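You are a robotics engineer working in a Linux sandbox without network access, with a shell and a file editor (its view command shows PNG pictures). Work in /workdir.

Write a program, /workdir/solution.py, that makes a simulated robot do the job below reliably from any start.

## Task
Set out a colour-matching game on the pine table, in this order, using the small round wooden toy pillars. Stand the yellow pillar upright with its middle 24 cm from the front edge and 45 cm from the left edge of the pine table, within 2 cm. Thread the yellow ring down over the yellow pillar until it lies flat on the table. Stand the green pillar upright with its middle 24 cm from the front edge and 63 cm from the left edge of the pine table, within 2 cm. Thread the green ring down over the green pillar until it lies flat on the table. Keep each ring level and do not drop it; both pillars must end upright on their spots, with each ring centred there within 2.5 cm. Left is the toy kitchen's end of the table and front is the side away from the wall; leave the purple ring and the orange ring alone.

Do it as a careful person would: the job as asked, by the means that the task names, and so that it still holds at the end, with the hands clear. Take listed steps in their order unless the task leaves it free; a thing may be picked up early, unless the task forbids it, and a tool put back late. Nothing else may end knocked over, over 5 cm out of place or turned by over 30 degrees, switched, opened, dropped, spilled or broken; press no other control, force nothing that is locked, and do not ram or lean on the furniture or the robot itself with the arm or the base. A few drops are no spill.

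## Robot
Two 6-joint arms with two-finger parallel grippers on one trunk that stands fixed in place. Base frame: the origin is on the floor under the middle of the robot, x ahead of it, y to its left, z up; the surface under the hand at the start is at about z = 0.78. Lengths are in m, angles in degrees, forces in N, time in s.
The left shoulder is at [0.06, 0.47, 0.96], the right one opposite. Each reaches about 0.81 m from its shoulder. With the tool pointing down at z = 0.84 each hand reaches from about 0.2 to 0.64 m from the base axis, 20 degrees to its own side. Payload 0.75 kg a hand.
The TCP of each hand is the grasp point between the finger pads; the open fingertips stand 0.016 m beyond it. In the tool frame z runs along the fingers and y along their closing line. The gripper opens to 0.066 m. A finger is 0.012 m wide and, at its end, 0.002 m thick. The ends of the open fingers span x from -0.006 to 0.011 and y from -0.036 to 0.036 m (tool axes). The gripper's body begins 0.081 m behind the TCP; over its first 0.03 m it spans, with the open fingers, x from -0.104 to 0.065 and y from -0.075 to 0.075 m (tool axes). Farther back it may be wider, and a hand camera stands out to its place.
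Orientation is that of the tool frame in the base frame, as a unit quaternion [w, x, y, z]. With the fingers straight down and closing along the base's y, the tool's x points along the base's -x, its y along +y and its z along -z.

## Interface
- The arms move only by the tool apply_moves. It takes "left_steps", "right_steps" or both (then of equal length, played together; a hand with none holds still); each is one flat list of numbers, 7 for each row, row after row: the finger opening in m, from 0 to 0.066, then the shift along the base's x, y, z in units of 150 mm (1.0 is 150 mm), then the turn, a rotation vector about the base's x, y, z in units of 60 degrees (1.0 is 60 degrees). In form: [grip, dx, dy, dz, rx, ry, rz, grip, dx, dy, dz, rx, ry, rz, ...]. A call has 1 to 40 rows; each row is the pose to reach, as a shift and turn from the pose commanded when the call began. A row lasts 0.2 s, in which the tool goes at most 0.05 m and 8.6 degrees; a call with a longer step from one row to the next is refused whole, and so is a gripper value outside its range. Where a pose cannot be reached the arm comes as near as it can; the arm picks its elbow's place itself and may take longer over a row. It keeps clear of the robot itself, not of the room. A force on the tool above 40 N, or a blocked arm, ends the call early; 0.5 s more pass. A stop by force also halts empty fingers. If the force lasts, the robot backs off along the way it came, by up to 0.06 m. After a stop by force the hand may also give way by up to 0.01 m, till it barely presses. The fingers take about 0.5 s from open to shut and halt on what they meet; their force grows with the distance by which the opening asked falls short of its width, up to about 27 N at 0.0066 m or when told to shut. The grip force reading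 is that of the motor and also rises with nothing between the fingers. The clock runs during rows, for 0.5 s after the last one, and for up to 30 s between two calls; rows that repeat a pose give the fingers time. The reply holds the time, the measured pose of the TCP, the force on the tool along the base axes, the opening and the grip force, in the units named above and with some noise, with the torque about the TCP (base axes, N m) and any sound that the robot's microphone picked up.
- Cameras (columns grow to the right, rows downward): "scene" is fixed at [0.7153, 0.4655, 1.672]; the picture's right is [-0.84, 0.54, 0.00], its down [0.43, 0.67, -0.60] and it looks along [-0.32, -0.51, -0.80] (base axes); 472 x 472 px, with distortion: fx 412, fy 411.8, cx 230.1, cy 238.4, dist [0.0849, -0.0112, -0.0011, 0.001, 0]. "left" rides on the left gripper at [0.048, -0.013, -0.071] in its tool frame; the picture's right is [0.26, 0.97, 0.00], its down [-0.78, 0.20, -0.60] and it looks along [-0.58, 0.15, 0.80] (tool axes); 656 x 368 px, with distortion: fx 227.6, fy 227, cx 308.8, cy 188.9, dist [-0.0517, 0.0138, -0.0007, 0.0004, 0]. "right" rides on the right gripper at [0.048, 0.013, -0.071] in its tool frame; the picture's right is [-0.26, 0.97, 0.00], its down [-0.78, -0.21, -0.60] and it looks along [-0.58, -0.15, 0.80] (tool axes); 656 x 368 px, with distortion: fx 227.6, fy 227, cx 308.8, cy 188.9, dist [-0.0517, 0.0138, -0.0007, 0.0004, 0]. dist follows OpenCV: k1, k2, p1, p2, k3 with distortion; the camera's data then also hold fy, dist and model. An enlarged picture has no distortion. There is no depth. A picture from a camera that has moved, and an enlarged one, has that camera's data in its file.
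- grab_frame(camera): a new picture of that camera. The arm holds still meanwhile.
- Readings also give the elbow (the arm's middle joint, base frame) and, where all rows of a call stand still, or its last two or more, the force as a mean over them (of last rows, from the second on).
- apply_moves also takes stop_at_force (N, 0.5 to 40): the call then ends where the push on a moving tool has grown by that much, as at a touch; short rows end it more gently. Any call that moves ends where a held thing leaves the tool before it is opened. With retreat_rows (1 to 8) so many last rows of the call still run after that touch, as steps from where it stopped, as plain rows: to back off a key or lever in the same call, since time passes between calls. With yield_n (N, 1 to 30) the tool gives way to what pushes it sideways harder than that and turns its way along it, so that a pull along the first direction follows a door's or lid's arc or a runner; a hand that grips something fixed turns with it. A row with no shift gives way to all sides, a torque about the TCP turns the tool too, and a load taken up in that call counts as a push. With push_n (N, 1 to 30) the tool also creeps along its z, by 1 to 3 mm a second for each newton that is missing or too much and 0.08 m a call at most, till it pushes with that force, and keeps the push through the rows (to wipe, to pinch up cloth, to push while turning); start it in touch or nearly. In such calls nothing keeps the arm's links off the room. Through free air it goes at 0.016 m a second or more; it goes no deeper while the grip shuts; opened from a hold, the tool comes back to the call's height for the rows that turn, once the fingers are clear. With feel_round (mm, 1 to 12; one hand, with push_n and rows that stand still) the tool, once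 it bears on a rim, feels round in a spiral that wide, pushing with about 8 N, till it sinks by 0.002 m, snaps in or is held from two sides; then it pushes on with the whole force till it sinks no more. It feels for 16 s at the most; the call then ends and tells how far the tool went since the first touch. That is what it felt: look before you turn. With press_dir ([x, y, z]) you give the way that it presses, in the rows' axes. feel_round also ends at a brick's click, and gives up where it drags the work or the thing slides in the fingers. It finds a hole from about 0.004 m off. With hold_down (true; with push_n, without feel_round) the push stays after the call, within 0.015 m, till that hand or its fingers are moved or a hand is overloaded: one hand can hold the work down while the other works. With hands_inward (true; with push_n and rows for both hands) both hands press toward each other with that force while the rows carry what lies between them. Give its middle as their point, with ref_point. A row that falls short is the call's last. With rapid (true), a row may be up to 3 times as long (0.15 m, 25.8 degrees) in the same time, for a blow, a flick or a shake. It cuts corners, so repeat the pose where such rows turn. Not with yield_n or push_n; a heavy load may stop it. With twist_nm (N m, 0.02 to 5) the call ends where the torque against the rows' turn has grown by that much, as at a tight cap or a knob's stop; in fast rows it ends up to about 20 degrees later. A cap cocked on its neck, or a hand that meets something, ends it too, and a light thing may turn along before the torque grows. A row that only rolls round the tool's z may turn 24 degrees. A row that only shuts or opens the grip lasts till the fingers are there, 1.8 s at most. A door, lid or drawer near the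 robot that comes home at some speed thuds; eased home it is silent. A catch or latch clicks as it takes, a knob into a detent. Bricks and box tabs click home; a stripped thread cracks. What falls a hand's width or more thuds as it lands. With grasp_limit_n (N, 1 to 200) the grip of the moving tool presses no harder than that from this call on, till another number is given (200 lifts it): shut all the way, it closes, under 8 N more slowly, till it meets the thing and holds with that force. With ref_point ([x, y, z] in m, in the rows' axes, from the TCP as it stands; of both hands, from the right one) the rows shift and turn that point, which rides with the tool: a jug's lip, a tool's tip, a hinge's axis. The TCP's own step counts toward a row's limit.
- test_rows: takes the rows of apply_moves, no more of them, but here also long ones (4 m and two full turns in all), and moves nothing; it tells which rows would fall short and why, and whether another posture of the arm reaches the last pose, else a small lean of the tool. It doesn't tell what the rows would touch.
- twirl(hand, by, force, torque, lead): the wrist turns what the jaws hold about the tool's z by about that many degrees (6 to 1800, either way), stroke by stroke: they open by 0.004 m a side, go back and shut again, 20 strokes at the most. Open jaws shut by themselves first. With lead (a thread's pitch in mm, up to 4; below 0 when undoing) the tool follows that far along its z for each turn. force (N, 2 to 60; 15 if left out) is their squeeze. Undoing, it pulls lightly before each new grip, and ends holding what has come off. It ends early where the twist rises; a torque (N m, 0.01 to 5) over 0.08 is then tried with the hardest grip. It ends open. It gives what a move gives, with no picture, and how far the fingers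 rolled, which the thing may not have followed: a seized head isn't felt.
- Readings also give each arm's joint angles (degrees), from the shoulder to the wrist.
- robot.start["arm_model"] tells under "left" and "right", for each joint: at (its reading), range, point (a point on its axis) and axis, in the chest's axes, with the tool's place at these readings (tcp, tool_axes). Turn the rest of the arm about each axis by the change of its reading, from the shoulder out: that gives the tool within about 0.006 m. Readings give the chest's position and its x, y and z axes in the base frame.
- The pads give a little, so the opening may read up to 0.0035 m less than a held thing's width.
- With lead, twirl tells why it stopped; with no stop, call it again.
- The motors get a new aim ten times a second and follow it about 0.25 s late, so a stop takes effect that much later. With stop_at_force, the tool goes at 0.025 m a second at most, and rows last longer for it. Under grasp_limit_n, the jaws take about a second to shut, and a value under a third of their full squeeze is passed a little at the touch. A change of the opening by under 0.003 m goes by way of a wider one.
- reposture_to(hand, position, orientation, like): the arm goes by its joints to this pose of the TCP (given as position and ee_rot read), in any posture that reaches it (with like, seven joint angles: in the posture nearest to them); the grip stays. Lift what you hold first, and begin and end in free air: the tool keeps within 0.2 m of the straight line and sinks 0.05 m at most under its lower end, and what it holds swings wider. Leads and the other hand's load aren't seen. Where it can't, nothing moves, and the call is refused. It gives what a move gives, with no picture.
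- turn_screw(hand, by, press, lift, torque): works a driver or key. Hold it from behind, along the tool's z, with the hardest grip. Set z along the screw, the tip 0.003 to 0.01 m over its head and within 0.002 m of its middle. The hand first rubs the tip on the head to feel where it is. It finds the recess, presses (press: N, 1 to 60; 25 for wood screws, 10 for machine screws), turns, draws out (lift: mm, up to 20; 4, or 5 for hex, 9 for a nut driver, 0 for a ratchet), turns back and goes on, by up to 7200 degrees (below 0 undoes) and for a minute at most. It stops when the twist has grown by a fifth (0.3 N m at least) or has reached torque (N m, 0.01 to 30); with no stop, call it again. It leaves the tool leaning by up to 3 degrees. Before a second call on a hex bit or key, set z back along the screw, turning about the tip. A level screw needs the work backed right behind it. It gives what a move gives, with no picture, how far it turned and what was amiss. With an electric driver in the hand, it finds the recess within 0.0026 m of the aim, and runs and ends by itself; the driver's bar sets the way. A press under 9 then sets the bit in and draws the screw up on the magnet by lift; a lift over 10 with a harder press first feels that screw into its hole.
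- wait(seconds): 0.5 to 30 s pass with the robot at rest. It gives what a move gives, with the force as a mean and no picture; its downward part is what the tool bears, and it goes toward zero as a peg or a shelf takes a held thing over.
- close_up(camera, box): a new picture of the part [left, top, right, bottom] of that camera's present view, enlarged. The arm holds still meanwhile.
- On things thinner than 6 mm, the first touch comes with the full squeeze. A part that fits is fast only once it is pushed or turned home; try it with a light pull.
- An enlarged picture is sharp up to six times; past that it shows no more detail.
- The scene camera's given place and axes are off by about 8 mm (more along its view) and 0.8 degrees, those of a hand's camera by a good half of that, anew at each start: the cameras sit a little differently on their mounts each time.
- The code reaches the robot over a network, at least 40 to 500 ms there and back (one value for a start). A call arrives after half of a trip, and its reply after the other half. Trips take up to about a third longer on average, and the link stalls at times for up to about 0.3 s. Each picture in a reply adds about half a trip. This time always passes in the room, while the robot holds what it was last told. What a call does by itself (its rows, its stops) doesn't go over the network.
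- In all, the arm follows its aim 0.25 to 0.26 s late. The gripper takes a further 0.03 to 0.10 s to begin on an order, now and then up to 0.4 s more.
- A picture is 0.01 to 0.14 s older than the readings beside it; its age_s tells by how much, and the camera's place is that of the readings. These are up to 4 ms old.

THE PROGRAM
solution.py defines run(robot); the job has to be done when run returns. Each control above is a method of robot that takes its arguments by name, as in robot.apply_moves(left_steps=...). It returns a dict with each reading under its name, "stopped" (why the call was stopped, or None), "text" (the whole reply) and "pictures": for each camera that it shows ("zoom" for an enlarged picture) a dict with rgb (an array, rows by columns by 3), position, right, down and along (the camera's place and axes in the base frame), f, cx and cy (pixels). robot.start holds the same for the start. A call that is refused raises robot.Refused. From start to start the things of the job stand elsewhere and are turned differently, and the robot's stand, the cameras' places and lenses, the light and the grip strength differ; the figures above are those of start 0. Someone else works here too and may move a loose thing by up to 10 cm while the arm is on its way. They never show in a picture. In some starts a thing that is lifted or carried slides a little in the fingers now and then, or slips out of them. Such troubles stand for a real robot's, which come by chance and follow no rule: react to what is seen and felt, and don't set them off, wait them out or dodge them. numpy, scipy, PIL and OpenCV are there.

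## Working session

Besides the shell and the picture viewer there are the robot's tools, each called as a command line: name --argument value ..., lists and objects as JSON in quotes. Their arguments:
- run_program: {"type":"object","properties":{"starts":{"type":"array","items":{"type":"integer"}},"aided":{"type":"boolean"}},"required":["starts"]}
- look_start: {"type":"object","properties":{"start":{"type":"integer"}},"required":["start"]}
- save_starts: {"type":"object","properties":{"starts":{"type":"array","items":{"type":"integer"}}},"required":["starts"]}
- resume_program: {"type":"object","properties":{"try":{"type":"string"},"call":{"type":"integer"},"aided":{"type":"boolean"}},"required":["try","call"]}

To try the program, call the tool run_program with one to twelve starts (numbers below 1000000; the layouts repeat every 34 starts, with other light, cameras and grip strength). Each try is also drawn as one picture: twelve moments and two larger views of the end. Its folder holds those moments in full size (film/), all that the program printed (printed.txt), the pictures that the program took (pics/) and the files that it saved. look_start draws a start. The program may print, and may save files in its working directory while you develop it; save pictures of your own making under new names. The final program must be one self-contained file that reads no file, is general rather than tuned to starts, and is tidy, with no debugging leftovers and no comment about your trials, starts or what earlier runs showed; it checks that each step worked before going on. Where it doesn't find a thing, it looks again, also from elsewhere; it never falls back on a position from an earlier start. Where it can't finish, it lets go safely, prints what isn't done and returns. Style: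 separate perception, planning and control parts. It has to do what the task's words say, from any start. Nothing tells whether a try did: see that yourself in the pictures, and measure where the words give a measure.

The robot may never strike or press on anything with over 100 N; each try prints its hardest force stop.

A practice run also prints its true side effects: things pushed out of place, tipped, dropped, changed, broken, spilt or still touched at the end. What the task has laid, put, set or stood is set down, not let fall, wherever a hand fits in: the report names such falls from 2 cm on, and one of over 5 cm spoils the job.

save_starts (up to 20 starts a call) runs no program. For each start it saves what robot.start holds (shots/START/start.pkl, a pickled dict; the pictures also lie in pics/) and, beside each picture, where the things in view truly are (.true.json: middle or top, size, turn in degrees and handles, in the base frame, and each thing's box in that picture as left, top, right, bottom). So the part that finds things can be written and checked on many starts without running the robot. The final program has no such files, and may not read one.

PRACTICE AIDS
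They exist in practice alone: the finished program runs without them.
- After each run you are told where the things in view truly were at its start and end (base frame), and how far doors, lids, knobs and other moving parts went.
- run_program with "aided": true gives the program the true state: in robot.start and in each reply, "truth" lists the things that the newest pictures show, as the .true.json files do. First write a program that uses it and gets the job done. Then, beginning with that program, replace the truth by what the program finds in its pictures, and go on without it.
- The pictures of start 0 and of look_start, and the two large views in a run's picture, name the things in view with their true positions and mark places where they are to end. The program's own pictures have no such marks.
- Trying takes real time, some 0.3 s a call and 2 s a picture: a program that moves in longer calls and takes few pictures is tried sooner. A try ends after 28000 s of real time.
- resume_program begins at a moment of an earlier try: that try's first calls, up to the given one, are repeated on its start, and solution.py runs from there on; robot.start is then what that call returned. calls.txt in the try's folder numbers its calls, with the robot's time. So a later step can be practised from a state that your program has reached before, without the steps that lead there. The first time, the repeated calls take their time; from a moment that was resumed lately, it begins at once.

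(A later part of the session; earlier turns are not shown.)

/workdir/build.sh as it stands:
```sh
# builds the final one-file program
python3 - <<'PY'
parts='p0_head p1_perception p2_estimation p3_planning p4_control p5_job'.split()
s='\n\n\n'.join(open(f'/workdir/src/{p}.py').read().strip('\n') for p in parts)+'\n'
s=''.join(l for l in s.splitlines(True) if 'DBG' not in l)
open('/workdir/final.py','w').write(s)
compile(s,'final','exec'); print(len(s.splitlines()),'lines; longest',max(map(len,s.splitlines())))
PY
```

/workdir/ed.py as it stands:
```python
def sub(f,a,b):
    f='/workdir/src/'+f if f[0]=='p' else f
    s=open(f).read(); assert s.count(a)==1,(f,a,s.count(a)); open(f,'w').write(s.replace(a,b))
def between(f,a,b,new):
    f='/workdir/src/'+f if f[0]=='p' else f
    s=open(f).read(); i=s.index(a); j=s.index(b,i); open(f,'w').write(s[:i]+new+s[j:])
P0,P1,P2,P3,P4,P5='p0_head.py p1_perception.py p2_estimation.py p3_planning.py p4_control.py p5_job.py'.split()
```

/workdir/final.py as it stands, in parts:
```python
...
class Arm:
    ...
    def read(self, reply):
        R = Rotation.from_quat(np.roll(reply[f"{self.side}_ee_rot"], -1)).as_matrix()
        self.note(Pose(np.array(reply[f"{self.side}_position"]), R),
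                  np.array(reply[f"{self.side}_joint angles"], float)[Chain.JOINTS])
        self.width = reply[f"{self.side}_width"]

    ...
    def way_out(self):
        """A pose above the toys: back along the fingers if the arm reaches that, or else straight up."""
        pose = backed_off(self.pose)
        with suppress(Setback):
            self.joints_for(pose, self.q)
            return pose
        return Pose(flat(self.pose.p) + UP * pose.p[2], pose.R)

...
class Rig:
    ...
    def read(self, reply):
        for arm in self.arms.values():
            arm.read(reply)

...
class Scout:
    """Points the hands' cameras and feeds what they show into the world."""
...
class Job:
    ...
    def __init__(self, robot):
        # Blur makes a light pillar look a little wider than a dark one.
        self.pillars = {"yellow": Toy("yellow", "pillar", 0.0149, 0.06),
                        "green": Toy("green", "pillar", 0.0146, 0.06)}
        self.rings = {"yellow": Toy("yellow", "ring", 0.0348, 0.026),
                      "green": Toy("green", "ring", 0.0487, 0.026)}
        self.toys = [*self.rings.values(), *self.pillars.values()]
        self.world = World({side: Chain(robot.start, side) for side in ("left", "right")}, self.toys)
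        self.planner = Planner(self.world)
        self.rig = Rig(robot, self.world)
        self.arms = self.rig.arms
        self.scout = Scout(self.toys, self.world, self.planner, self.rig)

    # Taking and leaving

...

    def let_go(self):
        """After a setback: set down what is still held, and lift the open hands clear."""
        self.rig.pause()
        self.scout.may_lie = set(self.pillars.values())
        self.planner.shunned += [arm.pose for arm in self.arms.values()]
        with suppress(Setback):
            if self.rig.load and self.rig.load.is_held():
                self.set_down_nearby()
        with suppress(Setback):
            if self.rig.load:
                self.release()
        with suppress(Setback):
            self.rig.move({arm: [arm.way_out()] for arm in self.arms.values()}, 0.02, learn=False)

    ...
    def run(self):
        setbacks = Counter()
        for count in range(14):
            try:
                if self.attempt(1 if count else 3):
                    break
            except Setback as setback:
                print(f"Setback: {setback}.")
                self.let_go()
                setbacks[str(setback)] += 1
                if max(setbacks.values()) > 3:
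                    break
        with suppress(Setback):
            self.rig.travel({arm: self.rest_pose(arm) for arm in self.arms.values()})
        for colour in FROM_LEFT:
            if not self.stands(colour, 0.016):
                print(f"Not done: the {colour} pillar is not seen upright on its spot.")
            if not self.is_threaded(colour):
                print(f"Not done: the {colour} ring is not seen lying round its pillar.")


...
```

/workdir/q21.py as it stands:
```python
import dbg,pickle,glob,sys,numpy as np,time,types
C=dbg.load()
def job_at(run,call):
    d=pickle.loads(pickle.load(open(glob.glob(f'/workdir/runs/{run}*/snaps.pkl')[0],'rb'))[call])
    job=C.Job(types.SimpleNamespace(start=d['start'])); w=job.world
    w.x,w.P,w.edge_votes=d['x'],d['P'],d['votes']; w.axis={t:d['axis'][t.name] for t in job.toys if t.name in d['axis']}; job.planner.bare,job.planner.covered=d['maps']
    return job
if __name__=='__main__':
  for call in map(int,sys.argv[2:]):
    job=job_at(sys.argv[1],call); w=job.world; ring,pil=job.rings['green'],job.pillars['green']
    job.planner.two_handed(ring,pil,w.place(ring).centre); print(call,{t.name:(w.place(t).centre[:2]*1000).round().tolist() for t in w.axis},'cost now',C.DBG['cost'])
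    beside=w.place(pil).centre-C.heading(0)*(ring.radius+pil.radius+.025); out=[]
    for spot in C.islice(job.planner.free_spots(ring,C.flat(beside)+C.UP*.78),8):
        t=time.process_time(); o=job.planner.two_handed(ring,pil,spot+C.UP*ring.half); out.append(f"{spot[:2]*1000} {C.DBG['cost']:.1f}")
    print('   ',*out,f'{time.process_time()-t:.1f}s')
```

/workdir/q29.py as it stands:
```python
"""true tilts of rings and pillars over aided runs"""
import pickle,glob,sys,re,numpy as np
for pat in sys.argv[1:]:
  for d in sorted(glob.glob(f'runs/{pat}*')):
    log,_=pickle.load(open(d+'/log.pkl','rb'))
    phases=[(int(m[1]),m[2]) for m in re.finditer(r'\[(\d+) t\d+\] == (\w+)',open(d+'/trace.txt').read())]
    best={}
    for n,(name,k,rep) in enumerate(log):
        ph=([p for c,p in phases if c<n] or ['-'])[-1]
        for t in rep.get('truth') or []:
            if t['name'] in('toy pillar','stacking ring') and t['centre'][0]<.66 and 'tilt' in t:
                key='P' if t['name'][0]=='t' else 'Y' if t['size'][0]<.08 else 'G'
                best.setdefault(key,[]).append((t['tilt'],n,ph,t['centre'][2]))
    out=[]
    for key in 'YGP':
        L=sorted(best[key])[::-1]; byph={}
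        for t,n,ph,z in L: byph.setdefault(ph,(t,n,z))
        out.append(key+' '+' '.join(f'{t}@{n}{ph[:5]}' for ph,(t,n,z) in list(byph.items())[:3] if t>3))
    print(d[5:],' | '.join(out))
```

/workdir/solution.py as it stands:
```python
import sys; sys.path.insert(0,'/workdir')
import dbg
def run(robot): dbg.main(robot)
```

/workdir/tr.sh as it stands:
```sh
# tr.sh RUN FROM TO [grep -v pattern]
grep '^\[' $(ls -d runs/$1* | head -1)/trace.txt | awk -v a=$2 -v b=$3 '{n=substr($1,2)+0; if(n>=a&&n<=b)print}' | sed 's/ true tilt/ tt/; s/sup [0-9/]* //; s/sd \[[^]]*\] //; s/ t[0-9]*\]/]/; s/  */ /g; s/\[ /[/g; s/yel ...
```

run_program --starts '[201,202,203,204,205,206,207,208,209,210,211,212]' --aided true

```text
start 201: the program ran to its end; ended at 359 s after 251 calls; force stops 0; side effects: none; picture: runs/052_start201/film.png
truly, at the start (base frame, m): toy pillar middle [0.386, 0.085, 0.81], turned -135.0 degrees; pine table top [0.47, -0.245, 0.78], turned -90.0 degrees; stacking ring middle [0.418, 0.31, 0.793], turned -17.0 degrees; toy pillar middle [0.366, 0.012, 0.81], turned -35.0 degrees; stacking ring middle [0.402, -0.186, 0.793], turned -60.0 degrees; letter block X middle [0.467, -0.35, 0.799], turned -90.0 degrees; letter block V middle [0.537, -0.333, 0.799], turned -90.0 degrees; letter block W middle [0.367, -0.43, 0.799], turned -90.0 degrees; board book middle [0.627, -0.3, 0.788], turned -90.0 degrees; letter block Y middle [0.487, -0.43, 0.799], turned -90.0 degrees
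truly, at the end (base frame, m): toy pillar middle [0.48, 0.116, 0.81], turned -117.0 degrees; pine table top [0.47, -0.245, 0.78], turned -90.0 degrees; stacking ring middle [0.48, 0.116, 0.793], turned -36.0 degrees; toy pillar middle [0.481, -0.061, 0.81], turned -46.0 degrees; stacking ring middle [0.482, -0.061, 0.793], turned -56.0 degrees; letter block W middle [0.367, -0.43, 0.799], turned -90.0 degrees; letter block X middle [0.467, -0.35, 0.799], turned -90.0 degrees; letter block Y middle [0.487, -0.43, 0.799], turned -90.0 degrees; board book middle [0.407, -0.56, 0.788], turned -84.0 degrees; letter block V middle [0.537, -0.333, 0.799], turned -90.0 degrees; wax crayon middle [0.6, -0.52, 0.786], turned -87.0 degrees; wax crayon middle [0.59, -0.55, 0.786], turned -92.0 degrees; wax crayon middle [0.58, -0.58, 0.786], turned -83.0 degrees; wax crayon middle [0.57, -0.61, 0.786], turned -87.0 degrees; board book middle [0.627, -0.3, 0.788], turned -90.0 degrees; wax crayon middle [0.56, -0.64, 0.786], turned -87.0 degrees
dips hX(0.6)hX(0.3)hh+ hhhX(-0.6)hhX(0.6)hX(-0.1)hhhX(-0.0)hhX(-0.0)hX(0.0)hh+ calls 252 time 359.4 cpu 43

start 202: the program ran to its end; ended at 351 s after 200 calls; force stops 0; side effects: none; picture: runs/052_start202/film.png
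truly, at the start (base frame, m): toy pillar middle [0.361, 0.176, 0.81], turned 51.0 degrees; pine table top [0.47, -0.195, 0.78], turned -90.0 degrees; stacking ring middle [0.399, 0.432, 0.793], turned -118.0 degrees; toy pillar middle [0.359, 0.044, 0.81], turned -166.0 degrees; stacking ring middle [0.377, -0.206, 0.793], turned 164.0 degrees; letter block X middle [0.477, -0.3, 0.799], turned -90.0 degrees; letter block V middle [0.547, -0.283, 0.799], turned -90.0 degrees; letter block W middle [0.377, -0.38, 0.799], turned -90.0 degrees; letter block Y middle [0.497, -0.38, 0.799], turned -90.0 degrees; board book middle [0.637, -0.25, 0.788], turned -90.0 degrees; toy car middle [0.679, 0.51, 0.802], turned -60.0 degrees; toy van middle [0.741, 0.391, 0.802], turned -110.0 degrees; stacking ring middle [0.739, 0.496, 0.813], turned -79.0 degrees
truly, at the end (base frame, m): toy pillar middle [0.476, 0.167, 0.81], turned 96.0 degrees; pine table top [0.47, -0.195, 0.78], turned -90.0 degrees; stacking ring middle [0.477, 0.167, 0.793], turned -163.0 degrees; toy pillar middle [0.479, -0.008, 0.81], turned -163.0 degrees; stacking ring middle [0.479, -0.007, 0.793], turned 163.0 degrees; letter block W middle [0.377, -0.38, 0.799], turned -90.0 degrees; board book middle [0.417, -0.51, 0.788], turned -84.0 degrees; letter block Y middle [0.497, -0.38, 0.799], turned -90.0 degrees; letter block X middle [0.477, -0.3, 0.799], turned -90.0 degrees; letter block V middle [0.547, -0.283, 0.799], turned -90.0 degrees; wax crayon middle [0.59, -0.5, 0.786], turned -92.0 degrees; wax crayon middle [0.6, -0.47, 0.786], turned -87.0 degrees; wax crayon middle [0.58, -0.53, 0.786], turned -83.0 degrees; wax crayon middle [0.57, -0.56, 0.786], turned -87.0 degrees; wax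 crayon middle [0.56, -0.59, 0.786], turned -87.0 degrees; board book middle [0.637, -0.25, 0.788], turned -90.0 degrees
dips hhX(-0.5)h+ hhhh+ calls 201 time 350.9 cpu 33

start 203: the program ran to its end; ended at 377 s after 227 calls; force stops 0; side effects: none; picture: runs/052_start203/film.png
truly, at the start (base frame, m): toy pillar middle [0.281, 0.099, 0.81], turned -64.0 degrees; stacking ring middle [0.28, 0.277, 0.793], turned -36.0 degrees; toy pillar middle [0.274, 0.032, 0.81], turned -101.0 degrees; stacking ring middle [0.368, -0.104, 0.793], turned -78.0 degrees; letter block X middle [0.366, -0.35, 0.799], turned -90.0 degrees; letter block V middle [0.436, -0.333, 0.799], turned -90.0 degrees; toy car middle [0.679, 0.46, 0.802], turned -60.0 degrees; toy van middle [0.741, 0.341, 0.802], turned -110.0 degrees; board book middle [0.526, -0.3, 0.788], turned -90.0 degrees
truly, at the end (base frame, m): toy pillar middle [0.475, 0.112, 0.81], turned -19.0 degrees; pine table top [0.47, -0.245, 0.78], turned -90.0 degrees; stacking ring middle [0.475, 0.111, 0.793], turned 15.0 degrees; toy pillar middle [0.483, -0.053, 0.81], turned -107.0 degrees; stacking ring middle [0.482, -0.054, 0.793], turned -117.0 degrees; letter block W middle [0.266, -0.43, 0.799], turned -90.0 degrees; letter block X middle [0.366, -0.35, 0.799], turned -90.0 degrees; letter block Y middle [0.386, -0.43, 0.799], turned -90.0 degrees; letter block V middle [0.436, -0.333, 0.799], turned -90.0 degrees; board book middle [0.306, -0.56, 0.788], turned -84.0 degrees; board book middle [0.526, -0.3, 0.788], turned -90.0 degrees; wax crayon middle [0.6, -0.52, 0.786], turned -87.0 degrees; wax crayon middle [0.59, -0.55, 0.786], turned -92.0 degrees; wax crayon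 middle [0.58, -0.58, 0.786], turned -83.0 degrees; wax crayon middle [0.57, -0.61, 0.786], turned -87.0 degrees; wax crayon middle [0.56, -0.64, 0.786], turned -87.0 degrees
dips hh+ hhhhhhX(-0.6)hhhh+ calls 228 time 376.8 cpu 37

start 204: the program ran to its end; ended at 349 s after 247 calls; force stops 0; side effects: none; picture: runs/052_start204/film.png
truly, at the start (base frame, m): toy pillar middle [0.379, 0.08, 0.81], turned 107.0 degrees; pine table top [0.47, -0.245, 0.78], turned -90.0 degrees; stacking ring middle [0.391, 0.235, 0.793], turned 44.0 degrees; toy pillar middle [0.396, 0.027, 0.81], turned -36.0 degrees; stacking ring middle [0.368, -0.092, 0.793], turned 45.0 degrees; letter block X middle [0.486, -0.35, 0.799], turned -90.0 degrees; letter block V middle [0.555, -0.333, 0.799], turned -90.0 degrees; letter block W middle [0.386, -0.43, 0.799], turned -90.0 degrees; letter block Y middle [0.506, -0.43, 0.799], turned -90.0 degrees; board book middle [0.646, -0.3, 0.788], turned -90.0 degrees
truly, at the end (base frame, m): toy pillar middle [0.476, 0.121, 0.81], turned 106.0 degrees; pine table top [0.47, -0.245, 0.78], turned -90.0 degrees; stacking ring middle [0.477, 0.121, 0.793], turned 149.0 degrees; toy pillar middle [0.479, -0.059, 0.81], turned -34.0 degrees; stacking ring middle [0.48, -0.058, 0.793], turned 45.0 degrees; letter block W middle [0.386, -0.43, 0.799], turned -90.0 degrees; letter block X middle [0.486, -0.35, 0.799], turned -90.0 degrees; letter block Y middle [0.506, -0.43, 0.799], turned -90.0 degrees; board book middle [0.426, -0.56, 0.788], turned -84.0 degrees; letter block V middle [0.555, -0.333, 0.799], turned -90.0 degrees; wax crayon middle [0.6, -0.52, 0.786], turned -87.0 degrees; wax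 crayon middle [0.59, -0.55, 0.786], turned -92.0 degrees; wax crayon middle [0.58, -0.58, 0.786], turned -83.0 degrees; wax crayon middle [0.57, -0.61, 0.786], turned -87.0 degrees; wax crayon middle [0.56, -0.64, 0.786], turned -87.0 degrees; board book middle [0.646, -0.3, 0.788], turned -90.0 degrees
Setback: a move was cut short (stopped in row 7 (left hand): the held thing left the tool; the commanded pose is now the measured one).
Setback: the yellow ring is not where it was.
dips hhhhhhX(0.1)hX(-0.1)h+ hh+ calls 248 time 349.3 cpu 38

start 205: the program ran to its end; ended at 299 s after 185 calls; force stops 0; side effects: none; picture: runs/052_start205/film.png
truly, at the start (base frame, m): toy pillar middle [0.278, 0.057, 0.81], turned 170.0 degrees; pine table top [0.47, -0.245, 0.78], turned -90.0 degrees; stacking ring middle [0.305, 0.22, 0.793], turned -160.0 degrees; toy pillar middle [0.266, 0.007, 0.81], turned 92.0 degrees; stacking ring middle [0.381, -0.191, 0.793], turned -79.0 degrees; letter block X middle [0.373, -0.35, 0.799], turned -90.0 degrees; letter block V middle [0.442, -0.333, 0.799], turned -90.0 degrees; board book middle [0.533, -0.3, 0.788], turned -90.0 degrees; letter block Y middle [0.393, -0.43, 0.799], turned -90.0 degrees; letter block W middle [0.273, -0.43, 0.799], turned -90.0 degrees; toy van middle [0.741, 0.341, 0.802], turned -110.0 degrees
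truly, at the end (base frame, m): toy pillar middle [0.476, 0.117, 0.81], turned -146.0 degrees; pine table top [0.47, -0.245, 0.78], turned -90.0 degrees; stacking ring middle [0.477, 0.116, 0.793], turned -177.0 degrees; toy pillar middle [0.477, -0.06, 0.81], turned 64.0 degrees; stacking ring middle [0.478, -0.06, 0.793], turned -82.0 degrees; letter block W middle [0.273, -0.43, 0.799], turned -90.0 degrees; letter block X middle [0.373, -0.35, 0.799], turned -90.0 degrees; letter block Y middle [0.393, -0.43, 0.799], turned -90.0 degrees; letter block V middle [0.442, -0.333, 0.799], turned -90.0 degrees; board book middle [0.313, -0.56, 0.788], turned -84.0 degrees; board book middle [0.533, -0.3, 0.788], turned -90.0 degrees; wax crayon middle [0.6, -0.52, 0.786], turned -87.0 degrees; wax crayon middle [0.59, -0.55, 0.786], turned -92.0 degrees; wax crayon middle [0.58, -0.58, 0.786], turned -83.0 degrees; wax crayon middle [0.57, -0.61, 0.786], turned -87.0 degrees; wax crayon middle [0.56, -0.64, 0.786], turned -87.0 degrees
Setback: the yellow ring is not where it was.
dips h+ h+ calls 186 time 299.3 cpu 43

start 206: the program ran to its end; ended at 285 s after 185 calls; force stops 0; side effects: none; picture: runs/052_start206/film.png
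truly, at the start (base frame, m): toy pillar middle [0.366, 0.15, 0.81], turned 67.0 degrees; pine table top [0.47, -0.195, 0.78], turned -90.0 degrees; stacking ring middle [0.426, 0.363, 0.793], turned -119.0 degrees; toy pillar middle [0.373, 0.053, 0.81], turned -119.0 degrees; stacking ring middle [0.472, -0.12, 0.793], turned 10.0 degrees; letter block X middle [0.485, -0.3, 0.799], turned -90.0 degrees; letter block V middle [0.555, -0.283, 0.799], turned -90.0 degrees; letter block W middle [0.385, -0.38, 0.799], turned -90.0 degrees; board book middle [0.645, -0.25, 0.788], turned -90.0 degrees; letter block Y middle [0.505, -0.38, 0.799], turned -90.0 degrees
truly, at the end (base frame, m): toy pillar middle [0.476, 0.168, 0.81], turned 113.0 degrees; pine table top [0.47, -0.195, 0.78], turned -90.0 degrees; stacking ring middle [0.476, 0.167, 0.793], turned -136.0 degrees; toy pillar middle [0.48, -0.006, 0.81], turned -133.0 degrees; stacking ring middle [0.48, -0.005, 0.793], turned 59.0 degrees; letter block W middle [0.385, -0.38, 0.799], turned -90.0 degrees; board book middle [0.425, -0.51, 0.788], turned -84.0 degrees; letter block Y middle [0.505, -0.38, 0.799], turned -90.0 degrees; letter block X middle [0.485, -0.3, 0.799], turned -90.0 degrees; letter block V middle [0.555, -0.283, 0.799], turned -90.0 degrees; wax crayon middle [0.59, -0.5, 0.786], turned -92.0 degrees; wax crayon middle [0.6, -0.47, 0.786], turned -87.0 degrees; wax crayon middle [0.58, -0.53, 0.786], turned -83.0 degrees; wax crayon middle [0.57, -0.56, 0.786], turned -87.0 degrees; wax crayon middle [0.56, -0.59, 0.786], turned -87.0 degrees; board book middle [0.645, -0.25, 0.788], turned -90.0 degrees
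Setback: the green ring is not where it was.
dips h+ h+ calls 186 time 284.4 cpu 42

start 207: the program ran to its end; ended at 257 s after 185 calls; force stops 0; side effects: none; picture: runs/052_start207/film.png
truly, at the start (base frame, m): toy pillar middle [0.369, 0.138, 0.81], turned -95.0 degrees; pine table top [0.47, -0.245, 0.78], turned -90.0 degrees; stacking ring middle [0.346, 0.283, 0.793], turned -12.0 degrees; toy pillar middle [0.38, 0.025, 0.81], turned 3.0 degrees; stacking ring middle [0.367, -0.155, 0.793], turned -129.0 degrees; letter block X middle [0.46, -0.35, 0.799], turned -90.0 degrees
truly, at the end (base frame, m): toy pillar middle [0.477, 0.116, 0.81], turned -111.0 degrees; pine table top [0.47, -0.245, 0.78], turned -90.0 degrees; stacking ring middle [0.478, 0.115, 0.793], turned -12.0 degrees; toy pillar middle [0.478, -0.059, 0.81], turned -10.0 degrees; stacking ring middle [0.478, -0.059, 0.793], turned -134.0 degrees; letter block W middle [0.36, -0.43, 0.799], turned -90.0 degrees; letter block X middle [0.46, -0.35, 0.799], turned -90.0 degrees; letter block Y middle [0.48, -0.43, 0.799], turned -90.0 degrees; board book middle [0.4, -0.56, 0.788], turned -84.0 degrees; letter block V middle [0.53, -0.333, 0.799], turned -90.0 degrees; wax crayon middle [0.6, -0.52, 0.786], turned -87.0 degrees; wax crayon middle [0.59, -0.55, 0.786], turned -92.0 degrees; board book middle [0.62, -0.3, 0.788], turned -90.0 degrees; wax crayon middle [0.58, -0.58, 0.786], turned -83.0 degrees; wax crayon middle [0.57, -0.61, 0.786], turned -87.0 degrees; wax crayon middle [0.56, -0.64, 0.786], turned -87.0 degrees
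dips hX(0.1)hhh+ hhh+ calls 186 time 257.1 cpu 32

start 208: the program ran to its end; ended at 347 s after 199 calls; force stops 0; side effects: none; picture: runs/052_start208/film.png
truly, at the start (base frame, m): toy pillar middle [0.353, 0.044, 0.81], turned -158.0 degrees; pine table top [0.47, -0.295, 0.78], turned -90.0 degrees; stacking ring middle [0.317, 0.257, 0.793], turned 90.0 degrees; toy pillar middle [0.34, -0.031, 0.81], turned 39.0 degrees; stacking ring middle [0.28, -0.136, 0.793], turned -96.0 degrees; letter block X middle [0.447, -0.4, 0.799], turned -90.0 degrees
truly, at the end (base frame, m): toy pillar middle [0.475, 0.072, 0.81], turned -144.0 degrees; pine table top [0.47, -0.295, 0.78], turned -90.0 degrees; stacking ring middle [0.476, 0.072, 0.793], turned 60.0 degrees; toy pillar middle [0.477, -0.111, 0.81], turned 22.0 degrees; stacking ring middle [0.477, -0.11, 0.793], turned -111.0 degrees; letter block W middle [0.347, -0.48, 0.799], turned -90.0 degrees; letter block X middle [0.447, -0.4, 0.799], turned -90.0 degrees; letter block Y middle [0.467, -0.48, 0.799], turned -90.0 degrees; letter block V middle [0.516, -0.383, 0.799], turned -90.0 degrees; board book middle [0.387, -0.61, 0.788], turned -84.0 degrees; board book middle [0.607, -0.35, 0.788], turned -90.0 degrees; wax crayon middle [0.6, -0.57, 0.786], turned -87.0 degrees; wax crayon middle [0.59, -0.6, 0.786], turned -92.0 degrees; wax crayon middle [0.58, -0.63, 0.786], turned -83.0 degrees; toy car middle [0.679, 0.41, 0.802], turned -60.0 degrees; wax crayon middle [0.57, -0.66, 0.786], turned -87.0 degrees
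dips hh+ hhhX(-0.3)hhhhhh+ calls 200 time 347.1 cpu 37

start 209: the program ran to its end; ended at 515 s after 274 calls; force stops 0; side effects: none; picture: runs/052_start209/film.png
truly, at the start (base frame, m): toy pillar middle [0.4, 0.019, 0.81], turned 68.0 degrees; pine table top [0.47, -0.295, 0.78], turned -90.0 degrees; stacking ring middle [0.277, 0.223, 0.793], turned -11.0 degrees; toy pillar middle [0.406, -0.046, 0.81], turned 145.0 degrees; stacking ring middle [0.48, -0.237, 0.793], turned 103.0 degrees; letter block X middle [0.486, -0.4, 0.799], turned -90.0 degrees; letter block V middle [0.556, -0.383, 0.799], turned -90.0 degrees; letter block W middle [0.386, -0.48, 0.799], turned -90.0 degrees; letter block Y middle [0.506, -0.48, 0.799], turned -90.0 degrees; board book middle [0.646, -0.35, 0.788], turned -90.0 degrees
truly, at the end (base frame, m): toy pillar middle [0.472, 0.073, 0.81], turned 69.0 degrees; pine table top [0.47, -0.295, 0.78], turned -90.0 degrees; stacking ring middle [0.472, 0.073, 0.793], turned 20.0 degrees; toy pillar middle [0.478, -0.107, 0.81], turned 145.0 degrees; stacking ring middle [0.478, -0.107, 0.793], turned 165.0 degrees; letter block W middle [0.386, -0.48, 0.799], turned -90.0 degrees; letter block X middle [0.486, -0.4, 0.799], turned -90.0 degrees; letter block Y middle [0.506, -0.48, 0.799], turned -90.0 degrees; letter block V middle [0.556, -0.383, 0.799], turned -90.0 degrees; board book middle [0.426, -0.61, 0.788], turned -84.0 degrees; wax crayon middle [0.6, -0.57, 0.786], turned -87.0 degrees; board book middle [0.646, -0.35, 0.788], turned -90.0 degrees; wax crayon middle [0.59, -0.6, 0.786], turned -92.0 degrees; wax crayon middle [0.58, -0.63, 0.786], turned -83.0 degrees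; toy car middle [0.679, 0.41, 0.802], turned -60.0 degrees; wax crayon middle [0.57, -0.66, 0.786], turned -87.0 degrees
Setback: the green ring is not where it was.
dips hX(1.2)hhX(1.2)hX(-1.2)hhhh+ hhhhX(-0.4)hhX(-0.5)hhhX(0.5)h+ calls 275 time 514.5 cpu 60

start 210: the program ran to its end; ended at 314 s after 172 calls; force stops 0; side effects: none; picture: runs/052_start210/film.png
truly, at the start (base frame, m): toy pillar middle [0.255, 0.153, 0.81], turned 150.0 degrees; pine table top [0.42, -0.195, 0.78], turned -90.0 degrees; stacking ring middle [0.346, 0.335, 0.793], turned -101.0 degrees; toy pillar middle [0.25, 0.049, 0.81], turned 143.0 degrees; stacking ring middle [0.368, -0.112, 0.793], turned 6.0 degrees; letter block X middle [0.339, -0.3, 0.799], turned -90.0 degrees; letter block V middle [0.408, -0.283, 0.799], turned -90.0 degrees; board book middle [0.499, -0.25, 0.788], turned -90.0 degrees; letter block W middle [0.239, -0.38, 0.799], turned -90.0 degrees; letter block Y middle [0.359, -0.38, 0.799], turned -90.0 degrees
truly, at the end (base frame, m): toy pillar middle [0.43, 0.166, 0.81], turned 120.0 degrees; pine table top [0.42, -0.195, 0.78], turned -90.0 degrees; stacking ring middle [0.43, 0.166, 0.793], turned -145.0 degrees; toy pillar middle [0.431, -0.012, 0.81], turned 101.0 degrees; stacking ring middle [0.432, -0.012, 0.793], turned -23.0 degrees; letter block W middle [0.239, -0.38, 0.799], turned -90.0 degrees; letter block Y middle [0.359, -0.38, 0.799], turned -90.0 degrees; letter block X middle [0.339, -0.3, 0.799], turned -90.0 degrees; board book middle [0.279, -0.51, 0.788], turned -84.0 degrees; letter block V middle [0.408, -0.283, 0.799], turned -90.0 degrees; board book middle [0.499, -0.25, 0.788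], turned -90.0 degrees; wax crayon middle [0.54, -0.5, 0.786], turned -92.0 degrees; wax crayon middle [0.55, -0.47, 0.786], turned -87.0 degrees; wax crayon middle [0.53, -0.53, 0.786], turned -83.0 degrees; wax crayon middle [0.52, -0.56, 0.786], turned -87.0 degrees; wax crayon middle [0.51, -0.59, 0.786], turned -87.0 degrees
dips h+ hh+ calls 173 time 313.4 cpu 37

start 211: the program ran to its end; ended at 292 s after 191 calls; force stops 0; side effects: none; picture: runs/052_start211/film.png
truly, at the start (base frame, m): toy pillar middle [0.267, 0.12, 0.81], turned 144.0 degrees; pine table top [0.42, -0.245, 0.78], turned -90.0 degrees; stacking ring middle [0.276, 0.359, 0.793], turned 46.0 degrees; toy pillar middle [0.28, 0.027, 0.81], turned 157.0 degrees; stacking ring middle [0.339, -0.262, 0.793], turned 87.0 degrees; letter block V middle [0.44, -0.361, 0.799], turned -90.0 degrees; letter block X middle [0.37, -0.379, 0.799], turned -90.0 degrees; board book middle [0.53, -0.329, 0.788], turned -90.0 degrees; letter block Y middle [0.39, -0.459, 0.799], turned -90.0 degrees; letter block W middle [0.27, -0.459, 0.799], turned -90.0 degrees
truly, at the end (base frame, m): toy pillar middle [0.428, 0.116, 0.81], turned -172.0 degrees; pine table top [0.42, -0.245, 0.78], turned -90.0 degrees; stacking ring middle [0.428, 0.115, 0.793], turned -10.0 degrees; toy pillar middle [0.43, -0.059, 0.81], turned 137.0 degrees; stacking ring middle [0.43, -0.059, 0.793], turned 80.0 degrees; letter block W middle [0.27, -0.459, 0.799], turned -90.0 degrees; letter block X middle [0.37, -0.379, 0.799], turned -90.0 degrees; letter block Y middle [0.39, -0.459, 0.799], turned -90.0 degrees; letter block V middle [0.44, -0.361, 0.799], turned -90.0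 degrees; board book middle [0.31, -0.589, 0.788], turned -84.0 degrees; board book middle [0.53, -0.329, 0.788], turned -90.0 degrees; wax crayon middle [0.55, -0.52, 0.786], turned -87.0 degrees; wax crayon middle [0.54, -0.55, 0.786], turned -92.0 degrees; wax crayon middle [0.53, -0.58, 0.786], turned -83.0 degrees; wax crayon middle [0.52, -0.61, 0.786], turned -87.0 degrees; toy car middle [0.629, 0.46, 0.802], turned -60.0 degrees
dips hhhhhX(0.8)h+ hhh+ calls 192 time 292.0 cpu 33

start 212: the program ran to its end; ended at 294 s after 183 calls; force stops 0; side effects: none; picture: runs/052_start212/film.png
truly, at the start (base frame, m): toy pillar middle [0.38, 0.145, 0.81], turned 56.0 degrees; pine table top [0.47, -0.195, 0.78], turned -90.0 degrees; stacking ring middle [0.513, 0.287, 0.793], turned 19.0 degrees; toy pillar middle [0.38, 0.051, 0.81], turned -8.0 degrees; stacking ring middle [0.361, -0.185, 0.793], turned 41.0 degrees; letter block X middle [0.476, -0.3, 0.799], turned -90.0 degrees; letter block V middle [0.546, -0.283, 0.799], turned -90.0 degrees; letter block W middle [0.376, -0.38, 0.799], turned -90.0 degrees; letter block Y middle [0.496, -0.38, 0.799], turned -90.0 degrees; board book middle [0.636, -0.25, 0.788], turned -90.0 degrees
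truly, at the end (base frame, m): toy pillar middle [0.476, 0.165, 0.81], turned 86.0 degrees; pine table top [0.47, -0.195, 0.78], turned -90.0 degrees; stacking ring middle [0.477, 0.165, 0.793], turned 21.0 degrees; toy pillar middle [0.479, -0.007, 0.81], turned -21.0 degrees; stacking ring middle [0.479, -0.007, 0.793], turned 26.0 degrees; letter block W middle [0.376, -0.38, 0.799], turned -90.0 degrees; board book middle [0.416, -0.51, 0.788], turned -84.0 degrees; letter block Y middle [0.496, -0.38, 0.799], turned -90.0 degrees; letter block X middle [0.476, -0.3, 0.799], turned -90.0 degrees; letter block V middle [0.546, -0.283, 0.799], turned -90.0 degrees; wax crayon middle [0.59, -0.5, 0.786], turned -92.0 degrees; wax crayon middle [0.6, -0.47, 0.786], turned -87.0 degrees; wax crayon middle [0.58, -0.53, 0.786], turned -83.0 degrees; wax crayon middle [0.57, -0.56, 0.786], turned -87.0 degrees; wax crayon middle [0.56, -0.59, 0.786], turned -87.0 degrees; board book middle [0.636, -0.25, 0.788], turned -90.0 degrees
dips hhX(-0.1)h+ hhhh+ calls 184 time 293.5 cpu 32
```

```bash
cd /workdir; grep -B14 -A8 "SETBACK a move" runs/052_start204/trace.txt | sed 's/ true tilt/ tt/; s/sup [0-9/]* //; s/sd \[[^]]*\] //; s/  */ /g' | cut -c1-170; python3 q29.py 052
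```

```text
[57 t80] move l [364. 257. 870.] e [ 2.3 0. -0.5] r 0.1 w 65.7 F [12 -9 -3] | r [ 300. -399.5 1000. ] e [ 0.4 -0.2 0.7] r 0.3 w 66.0 F [-6 -3 -4]
[58 t80] see yellow ring [393.3 239.2 792.3] ax [1.5 0.1] hue 1.00 sh 0.68 d [-1.6 0. -0.7] err [ 2. 4. -1.] tt 0
[58 t80] see yellow pillar [481.6 123.3 808.7] ax [-0.9 0.9] hue 0.82 sh 0.64 d [ 2.5 -3.3 -1.3] err [ 6. 2. -1.] tt 0
[59 t83] move l [369.3 254. 821. ] e [-0.6 -0.6 -0.6] r 0.4 w 65.7 F [ 2 -1 7]
[60 t83] see yellow ring [395. 238.3 793.1] ax [ 0.8 -0.1] hue 1.00 sh 0.86 d [ 0. -0.8 0.1] err [4. 3. 0.] tt 0
[61 t86] move l [373.1 251.7 786. ] e [-0.8 0.5 -0.7] r 0.2 w 65.7 F [-10 7 4]
[62 t86] see yellow ring [394.9 238.7 792.9] ax [ 0.6 -0.2] hue 1.00 sh 0.85 d [-0.2 -0.3 -0.1] err [ 4. 4. -0.] tt 0
[63 t88] move l [385.3 245.4 785.1] e [-0.8 0.6 1.1] r 0.4 w 65.7 F [-12 8 3]
[64 t89] fingers left 0.0639 3.8
[65 t90] fingers left 0.063 20.5
[66 t92] move l [384.7 246.3 798.2] e [-1. 0.3 -0.5] r 0.2 w 63.0 F [ 1 -1 -10]
[67 t92] see yellow ring [397.5 239.8 804.3] ax [ 0.3 -0.2] hue 1.00 sh 0.82 d [3.1 0.7 0.2] err [5. 4. 0.] tt 0
[67 t92] LOAD yellow ring [397.5 239.8 804.3] ax [ 0.3 -0.2] sw 0.4
[67 t92] == carry
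[70 t96] SETBACK a move was cut short (stopped in row 7 (left hand): the held thing left the tool; the commanded pose is now the measured one)
[70 t96] == let_go
[71 t97] == release
[71 t97] put yellow ring
[72 t98] fingers left 0.066 0.1
[73 t100] move l [391.7 231.1 822. ] e [ 0.6 -1.4 -1.2] r 0.3 w 66.0 F [ -1 1 -10]
[74 t102] move l [387.9 232.1 870. ] e [-0.4 -1.8 0.6] r 0.2 w 66.0 F [ 1 0 -10]
[75 t104] move l [387.5 230.3 870.6] e [-0.3 -1.3 0.5] r 0.1 w 66.0 F [ 1 0 -2] | r [ 301.2 -399.6 1001.6] e [-0.1 -0. -0.1] r 0.2 w 66.0 F [6 2 3]
[77 t106] == survey
052_start201 Y  | G 6@169start 5@231lower 4@150carry | P 
052_start202 Y  | G  | P 
052_start203 Y  | G 7@166start 5@209lower | P 
052_start204 Y  | G 5@212start | P 
052_start205 Y  | G 5@138take | P 
052_start206 Y  | G 4@150start | P 
052_start207 Y  | G 11@140take 4@168lower 4@141carry | P 
052_start208 Y  | G 10@159start 7@132take | P 
052_start209 Y  | G 4@254lower | P 
052_start210 Y  | G  | P 
052_start211 Y  | G 5@146take | P 
052_start212 Y  | G 4@166lower | P 
```

```bash
cd /workdir; ls -d runs/0[2-5]*/ | wc -l; grep -l "left the tool\|slipped out\|crept" runs/*/printed.txt | while read f; do echo $f $(grep -c . $f) $(grep -h "left the tool\|slipped out\|crept" $f | cut -c1-90 | head -2); done
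```

```text
129
runs/019_start0/printed.txt 2 ack: a move was stopped (stopped in row 5 (right hand): the held thing left the tool; the
runs/031_start13/printed.txt 3 Setback: the green ring has slipped out.
runs/031_start4/printed.txt 4 Setback: a move was cut short (stopped in row 5 (left hand): the held thing left the tool;
runs/035_start6/printed.txt 2 Setback: a move was cut short (stopped in row 6 (left hand): the held thing left the tool;
runs/036_start31/printed.txt 10 Setback: a move was cut short (stopped in row 8 (left hand): the held thing left the tool;
runs/041_start24/printed.txt 2 Setback: the yellow ring has crept in the fingers.
runs/052_start204/printed.txt 3 Setback: a move was cut short (stopped in row 7 (left hand): the held thing left the tool;
```

```bash
cd /workdir; for r in 031_start13 031_start4 035_start6 036_start31 041_start24; do echo "## $r"; cat runs/$r/printed.txt | cut -c1-100 | head -4; [ -f runs/$r/trace.txt ] && grep -m1 -B30 "SETBACK.*\(left the tool\|slipped\|crept\)" runs/$r/trace.txt | grep "==\|LOAD\|SETBACK" | tail -4 | cut -c1-140; done
```

```text
## 031_start13
Setback: the yellow pillar is not seen on its spot.
Setback: the green ring has slipped out.
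dips [5, 10, 34, 6] calls 399 time 471.2 cpu 89
[280 t309] LOAD green ring [433.4 -49.5 857.9] ax [-1.2  3.8] miss [-1.7  7.1  5. ] seen True
[283 t311] LOAD green ring [432.8 -63.  857.3] ax [ 0.9 -2.4] miss [-2.7 -5.1  4.3] seen True
[286 t314] LOAD green ring [435.2 -57.9 856.9] ax [ 0.6 -0.9] miss [ 0.  -0.3  3.9] seen True
[287 t316] SETBACK the green ring has slipped out
## 031_start4
Setback: a move was cut short (stopped in row 5 (left hand): the held thing left the tool; the comma
Setback: the yellow ring is not where it was.
Setback: the left arm cannot reach.
dips [4, 41] calls 296 time 421.4 cpu 64
[36 t51] == take yellow ring
[48 t70] LOAD yellow ring [323.9 250.8 805.3] ax [0.1 0.1]
[48 t70] == carry
[49 t72] SETBACK a move was cut short (stopped in row 5 (left hand): the held thing left the tool; the commanded pose is now the measured on
## 035_start6
Setback: a move was cut short (stopped in row 6 (left hand): the held thing left the tool; the comma
dips [3, 3] calls 195 time 292.4 cpu 34
[36 t52] == take yellow ring
[47 t70] LOAD yellow ring [352.6 339.7 806.7] ax [-0.5  0.5]
[47 t70] == carry
[50 t74] SETBACK a move was cut short (stopped in row 6 (left hand): the held thing left the tool; the commanded pose is now the measured on
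## 036_start31
Setback: a move was cut short (stopped in row 8 (left hand): the held thing left the tool; the comma
Setback: the yellow ring is not found.
Setback: the yellow pillar is not found.
Setback: the yellow pillar is not found.
## 041_start24
Setback: the yellow ring has crept in the fingers.
dips  hh+ hhX(0.2)hh+ calls 414 time 589.4 cpu 77
[47 t59] == carry
[48 t62] == start_onto yellow pillar
[50 t64] LOAD yellow ring [494.4 139.6 866.6] ax [-0.4 -1.1] sw 1.0
[50 t64] SETBACK the yellow ring has crept in the fingers
```

```bash
cd /workdir; sh build.sh; python3 - <<'PY'
import ast,re,collections
s=open('/workdir/final.py').read(); t=ast.parse(s)
names=collections.Counter(re.findall(r'\w+',s))
for n in ast.walk(t):
    if isinstance(n,(ast.FunctionDef,ast.ClassDef)) and names[n.name]<2: print('unused',n.name)
    if isinstance(n,ast.Assign):
        for x in ast.walk(n.targets[0]):
            nm=getattr(x,'id',None) or getattr(x,'attr',None)
            if nm and names[nm]<2: print('unused',nm)
    if isinstance(n,ast.FunctionDef):
        src=ast.get_source_segment(s,n); c=collections.Counter(re.findall(r'\w+',src))
        for a in n.args.args:
            if c[a.arg]<2 and a.arg!='self': print('unused arg',n.name,a.arg)
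        for x in ast.walk(n):
            if isinstance(x,ast.Name) and isinstance(x.ctx,ast.Store) and c[x.id]<2 and x.id!='_': print('unused local',n.name,x.id)
PY
grep -n "DBG\|truth\|open(\|pickle\|start [0-9]\|trial\|print(" final.py; sed -n '/^# Perception/,+8p' final.py; diff <(cat good_044.py) final.py | grep -c '^[<>]'
```

```text
1888 lines; longest 119
786:def footprint(toy, centre):
922:        load = np.concatenate([footprint(toy, start + (end - start) * share) for share in shares])
1873:                print(f"Setback: {setback}.")
1882:                print(f"Not done: the {colour} pillar is not seen upright on its spot.")
1884:                print(f"Not done: the {colour} ring is not seen lying round its pillar.")
# Perception
# ---------------------------------------------------------------------------------------------

NEAR = 0.015  # how far from its known place a toy is sought first
TABLE_BEVEL = 0.004  # the table's lit top ends this far inside its edge

Sighting = namedtuple("Sighting", "centre axis covariance hue sharp")


134
```

```bash
cd /workdir; python3 - <<'PY'
from ed import *
sub(P5,'''        self.scout = Scout(self.toys, self.world, self.planner, self.rig)
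''','''        self.scout = Scout(self.toys, self.world, self.planner, self.rig)
        self.faults = (Setback, robot.Refused)
''')
s=open('/workdir/src/'+P5).read(); i=s.index('    def let_go(self)')
s=s[:i]+s[i:].replace('suppress(Setback)','suppress(*self.faults)').replace('except Setback as setback','except self.faults as setback')
open('/workdir/src/'+P5,'w').write(s)
PY
cat q21.py | sed -i 's/types.SimpleNamespace(start=d\[.start.\])/types.SimpleNamespace(start=d["start"],Refused=IOError)/' q21.py; sh build.sh; tail -62 final.py; cp final.py solution.py; cp -r src src_v10
```

```text
1889 lines; longest 119
        if is_engaged or load.lift < 0.02 or clearance(here[None], self.planner.toys(toy)) > toy.radius + 0.004:
            with suppress(Setback):
                return self.lower(here, upright=load.place.axis[2] > 0.7)
        for spot in islice(self.planner.free_spots(toy, here - heading(0) * 0.05, [(here, 0.04)]), 3):
            if not load.is_held():
                return
            with suppress(Setback):
                for point in (load.place.centre, spot):
                    self.rig.shift_load(point, HIGH_LIFT, upright=False)
                return self.lower(spot, upright=load.place.axis[2] > 0.7)

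    def let_go(self):
        """After a setback: set down what is still held, and lift the open hands clear."""
        self.rig.pause()
        self.scout.may_lie = set(self.pillars.values())
        self.planner.shunned += [arm.pose for arm in self.arms.values()]
        with suppress(*self.faults):
            if self.rig.load and self.rig.load.is_held():
                self.set_down_nearby()
        with suppress(*self.faults):
            if self.rig.load:
                self.release()
        with suppress(*self.faults):
            self.rig.move({arm: [arm.way_out()] for arm in self.arms.values()}, 0.02, learn=False)

    def attempt(self, lookouts):
        """Survey the table and do what is left, in the order of the steps; True if nothing was."""
        for arm in self.arms.values():
            arm.anchor()
        self.scout.survey(lookouts)
        if min(self.world.edge_votes.values()) == 0:
            raise Setback("the table's edges are not found")
        for steps in range(12):
            colour = next((colour for colour in FROM_LEFT if not self.is_done(colour)), None)
            if colour is None:
                return steps == 0
            self.advance(colour)
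        return False

    def run(self):
        setbacks = Counter()
        for count in range(14):
            try:
                if self.attempt(1 if count else 3):
                    break
            except self.faults as setback:
                print(f"Setback: {setback}.")
                self.let_go()
                setbacks[str(setback)] += 1
                if max(setbacks.values()) > 3:
                    break
        with suppress(*self.faults):
            self.rig.travel({arm: self.rest_pose(arm) for arm in self.arms.values()})
        for colour in FROM_LEFT:
            if not self.stands(colour, 0.016):
                print(f"Not done: the {colour} pillar is not seen upright on its spot.")
            if not self.is_threaded(colour):
                print(f"Not done: the {colour} ring is not seen lying round its pillar.")


def run(robot):
    Job(robot).run()
```

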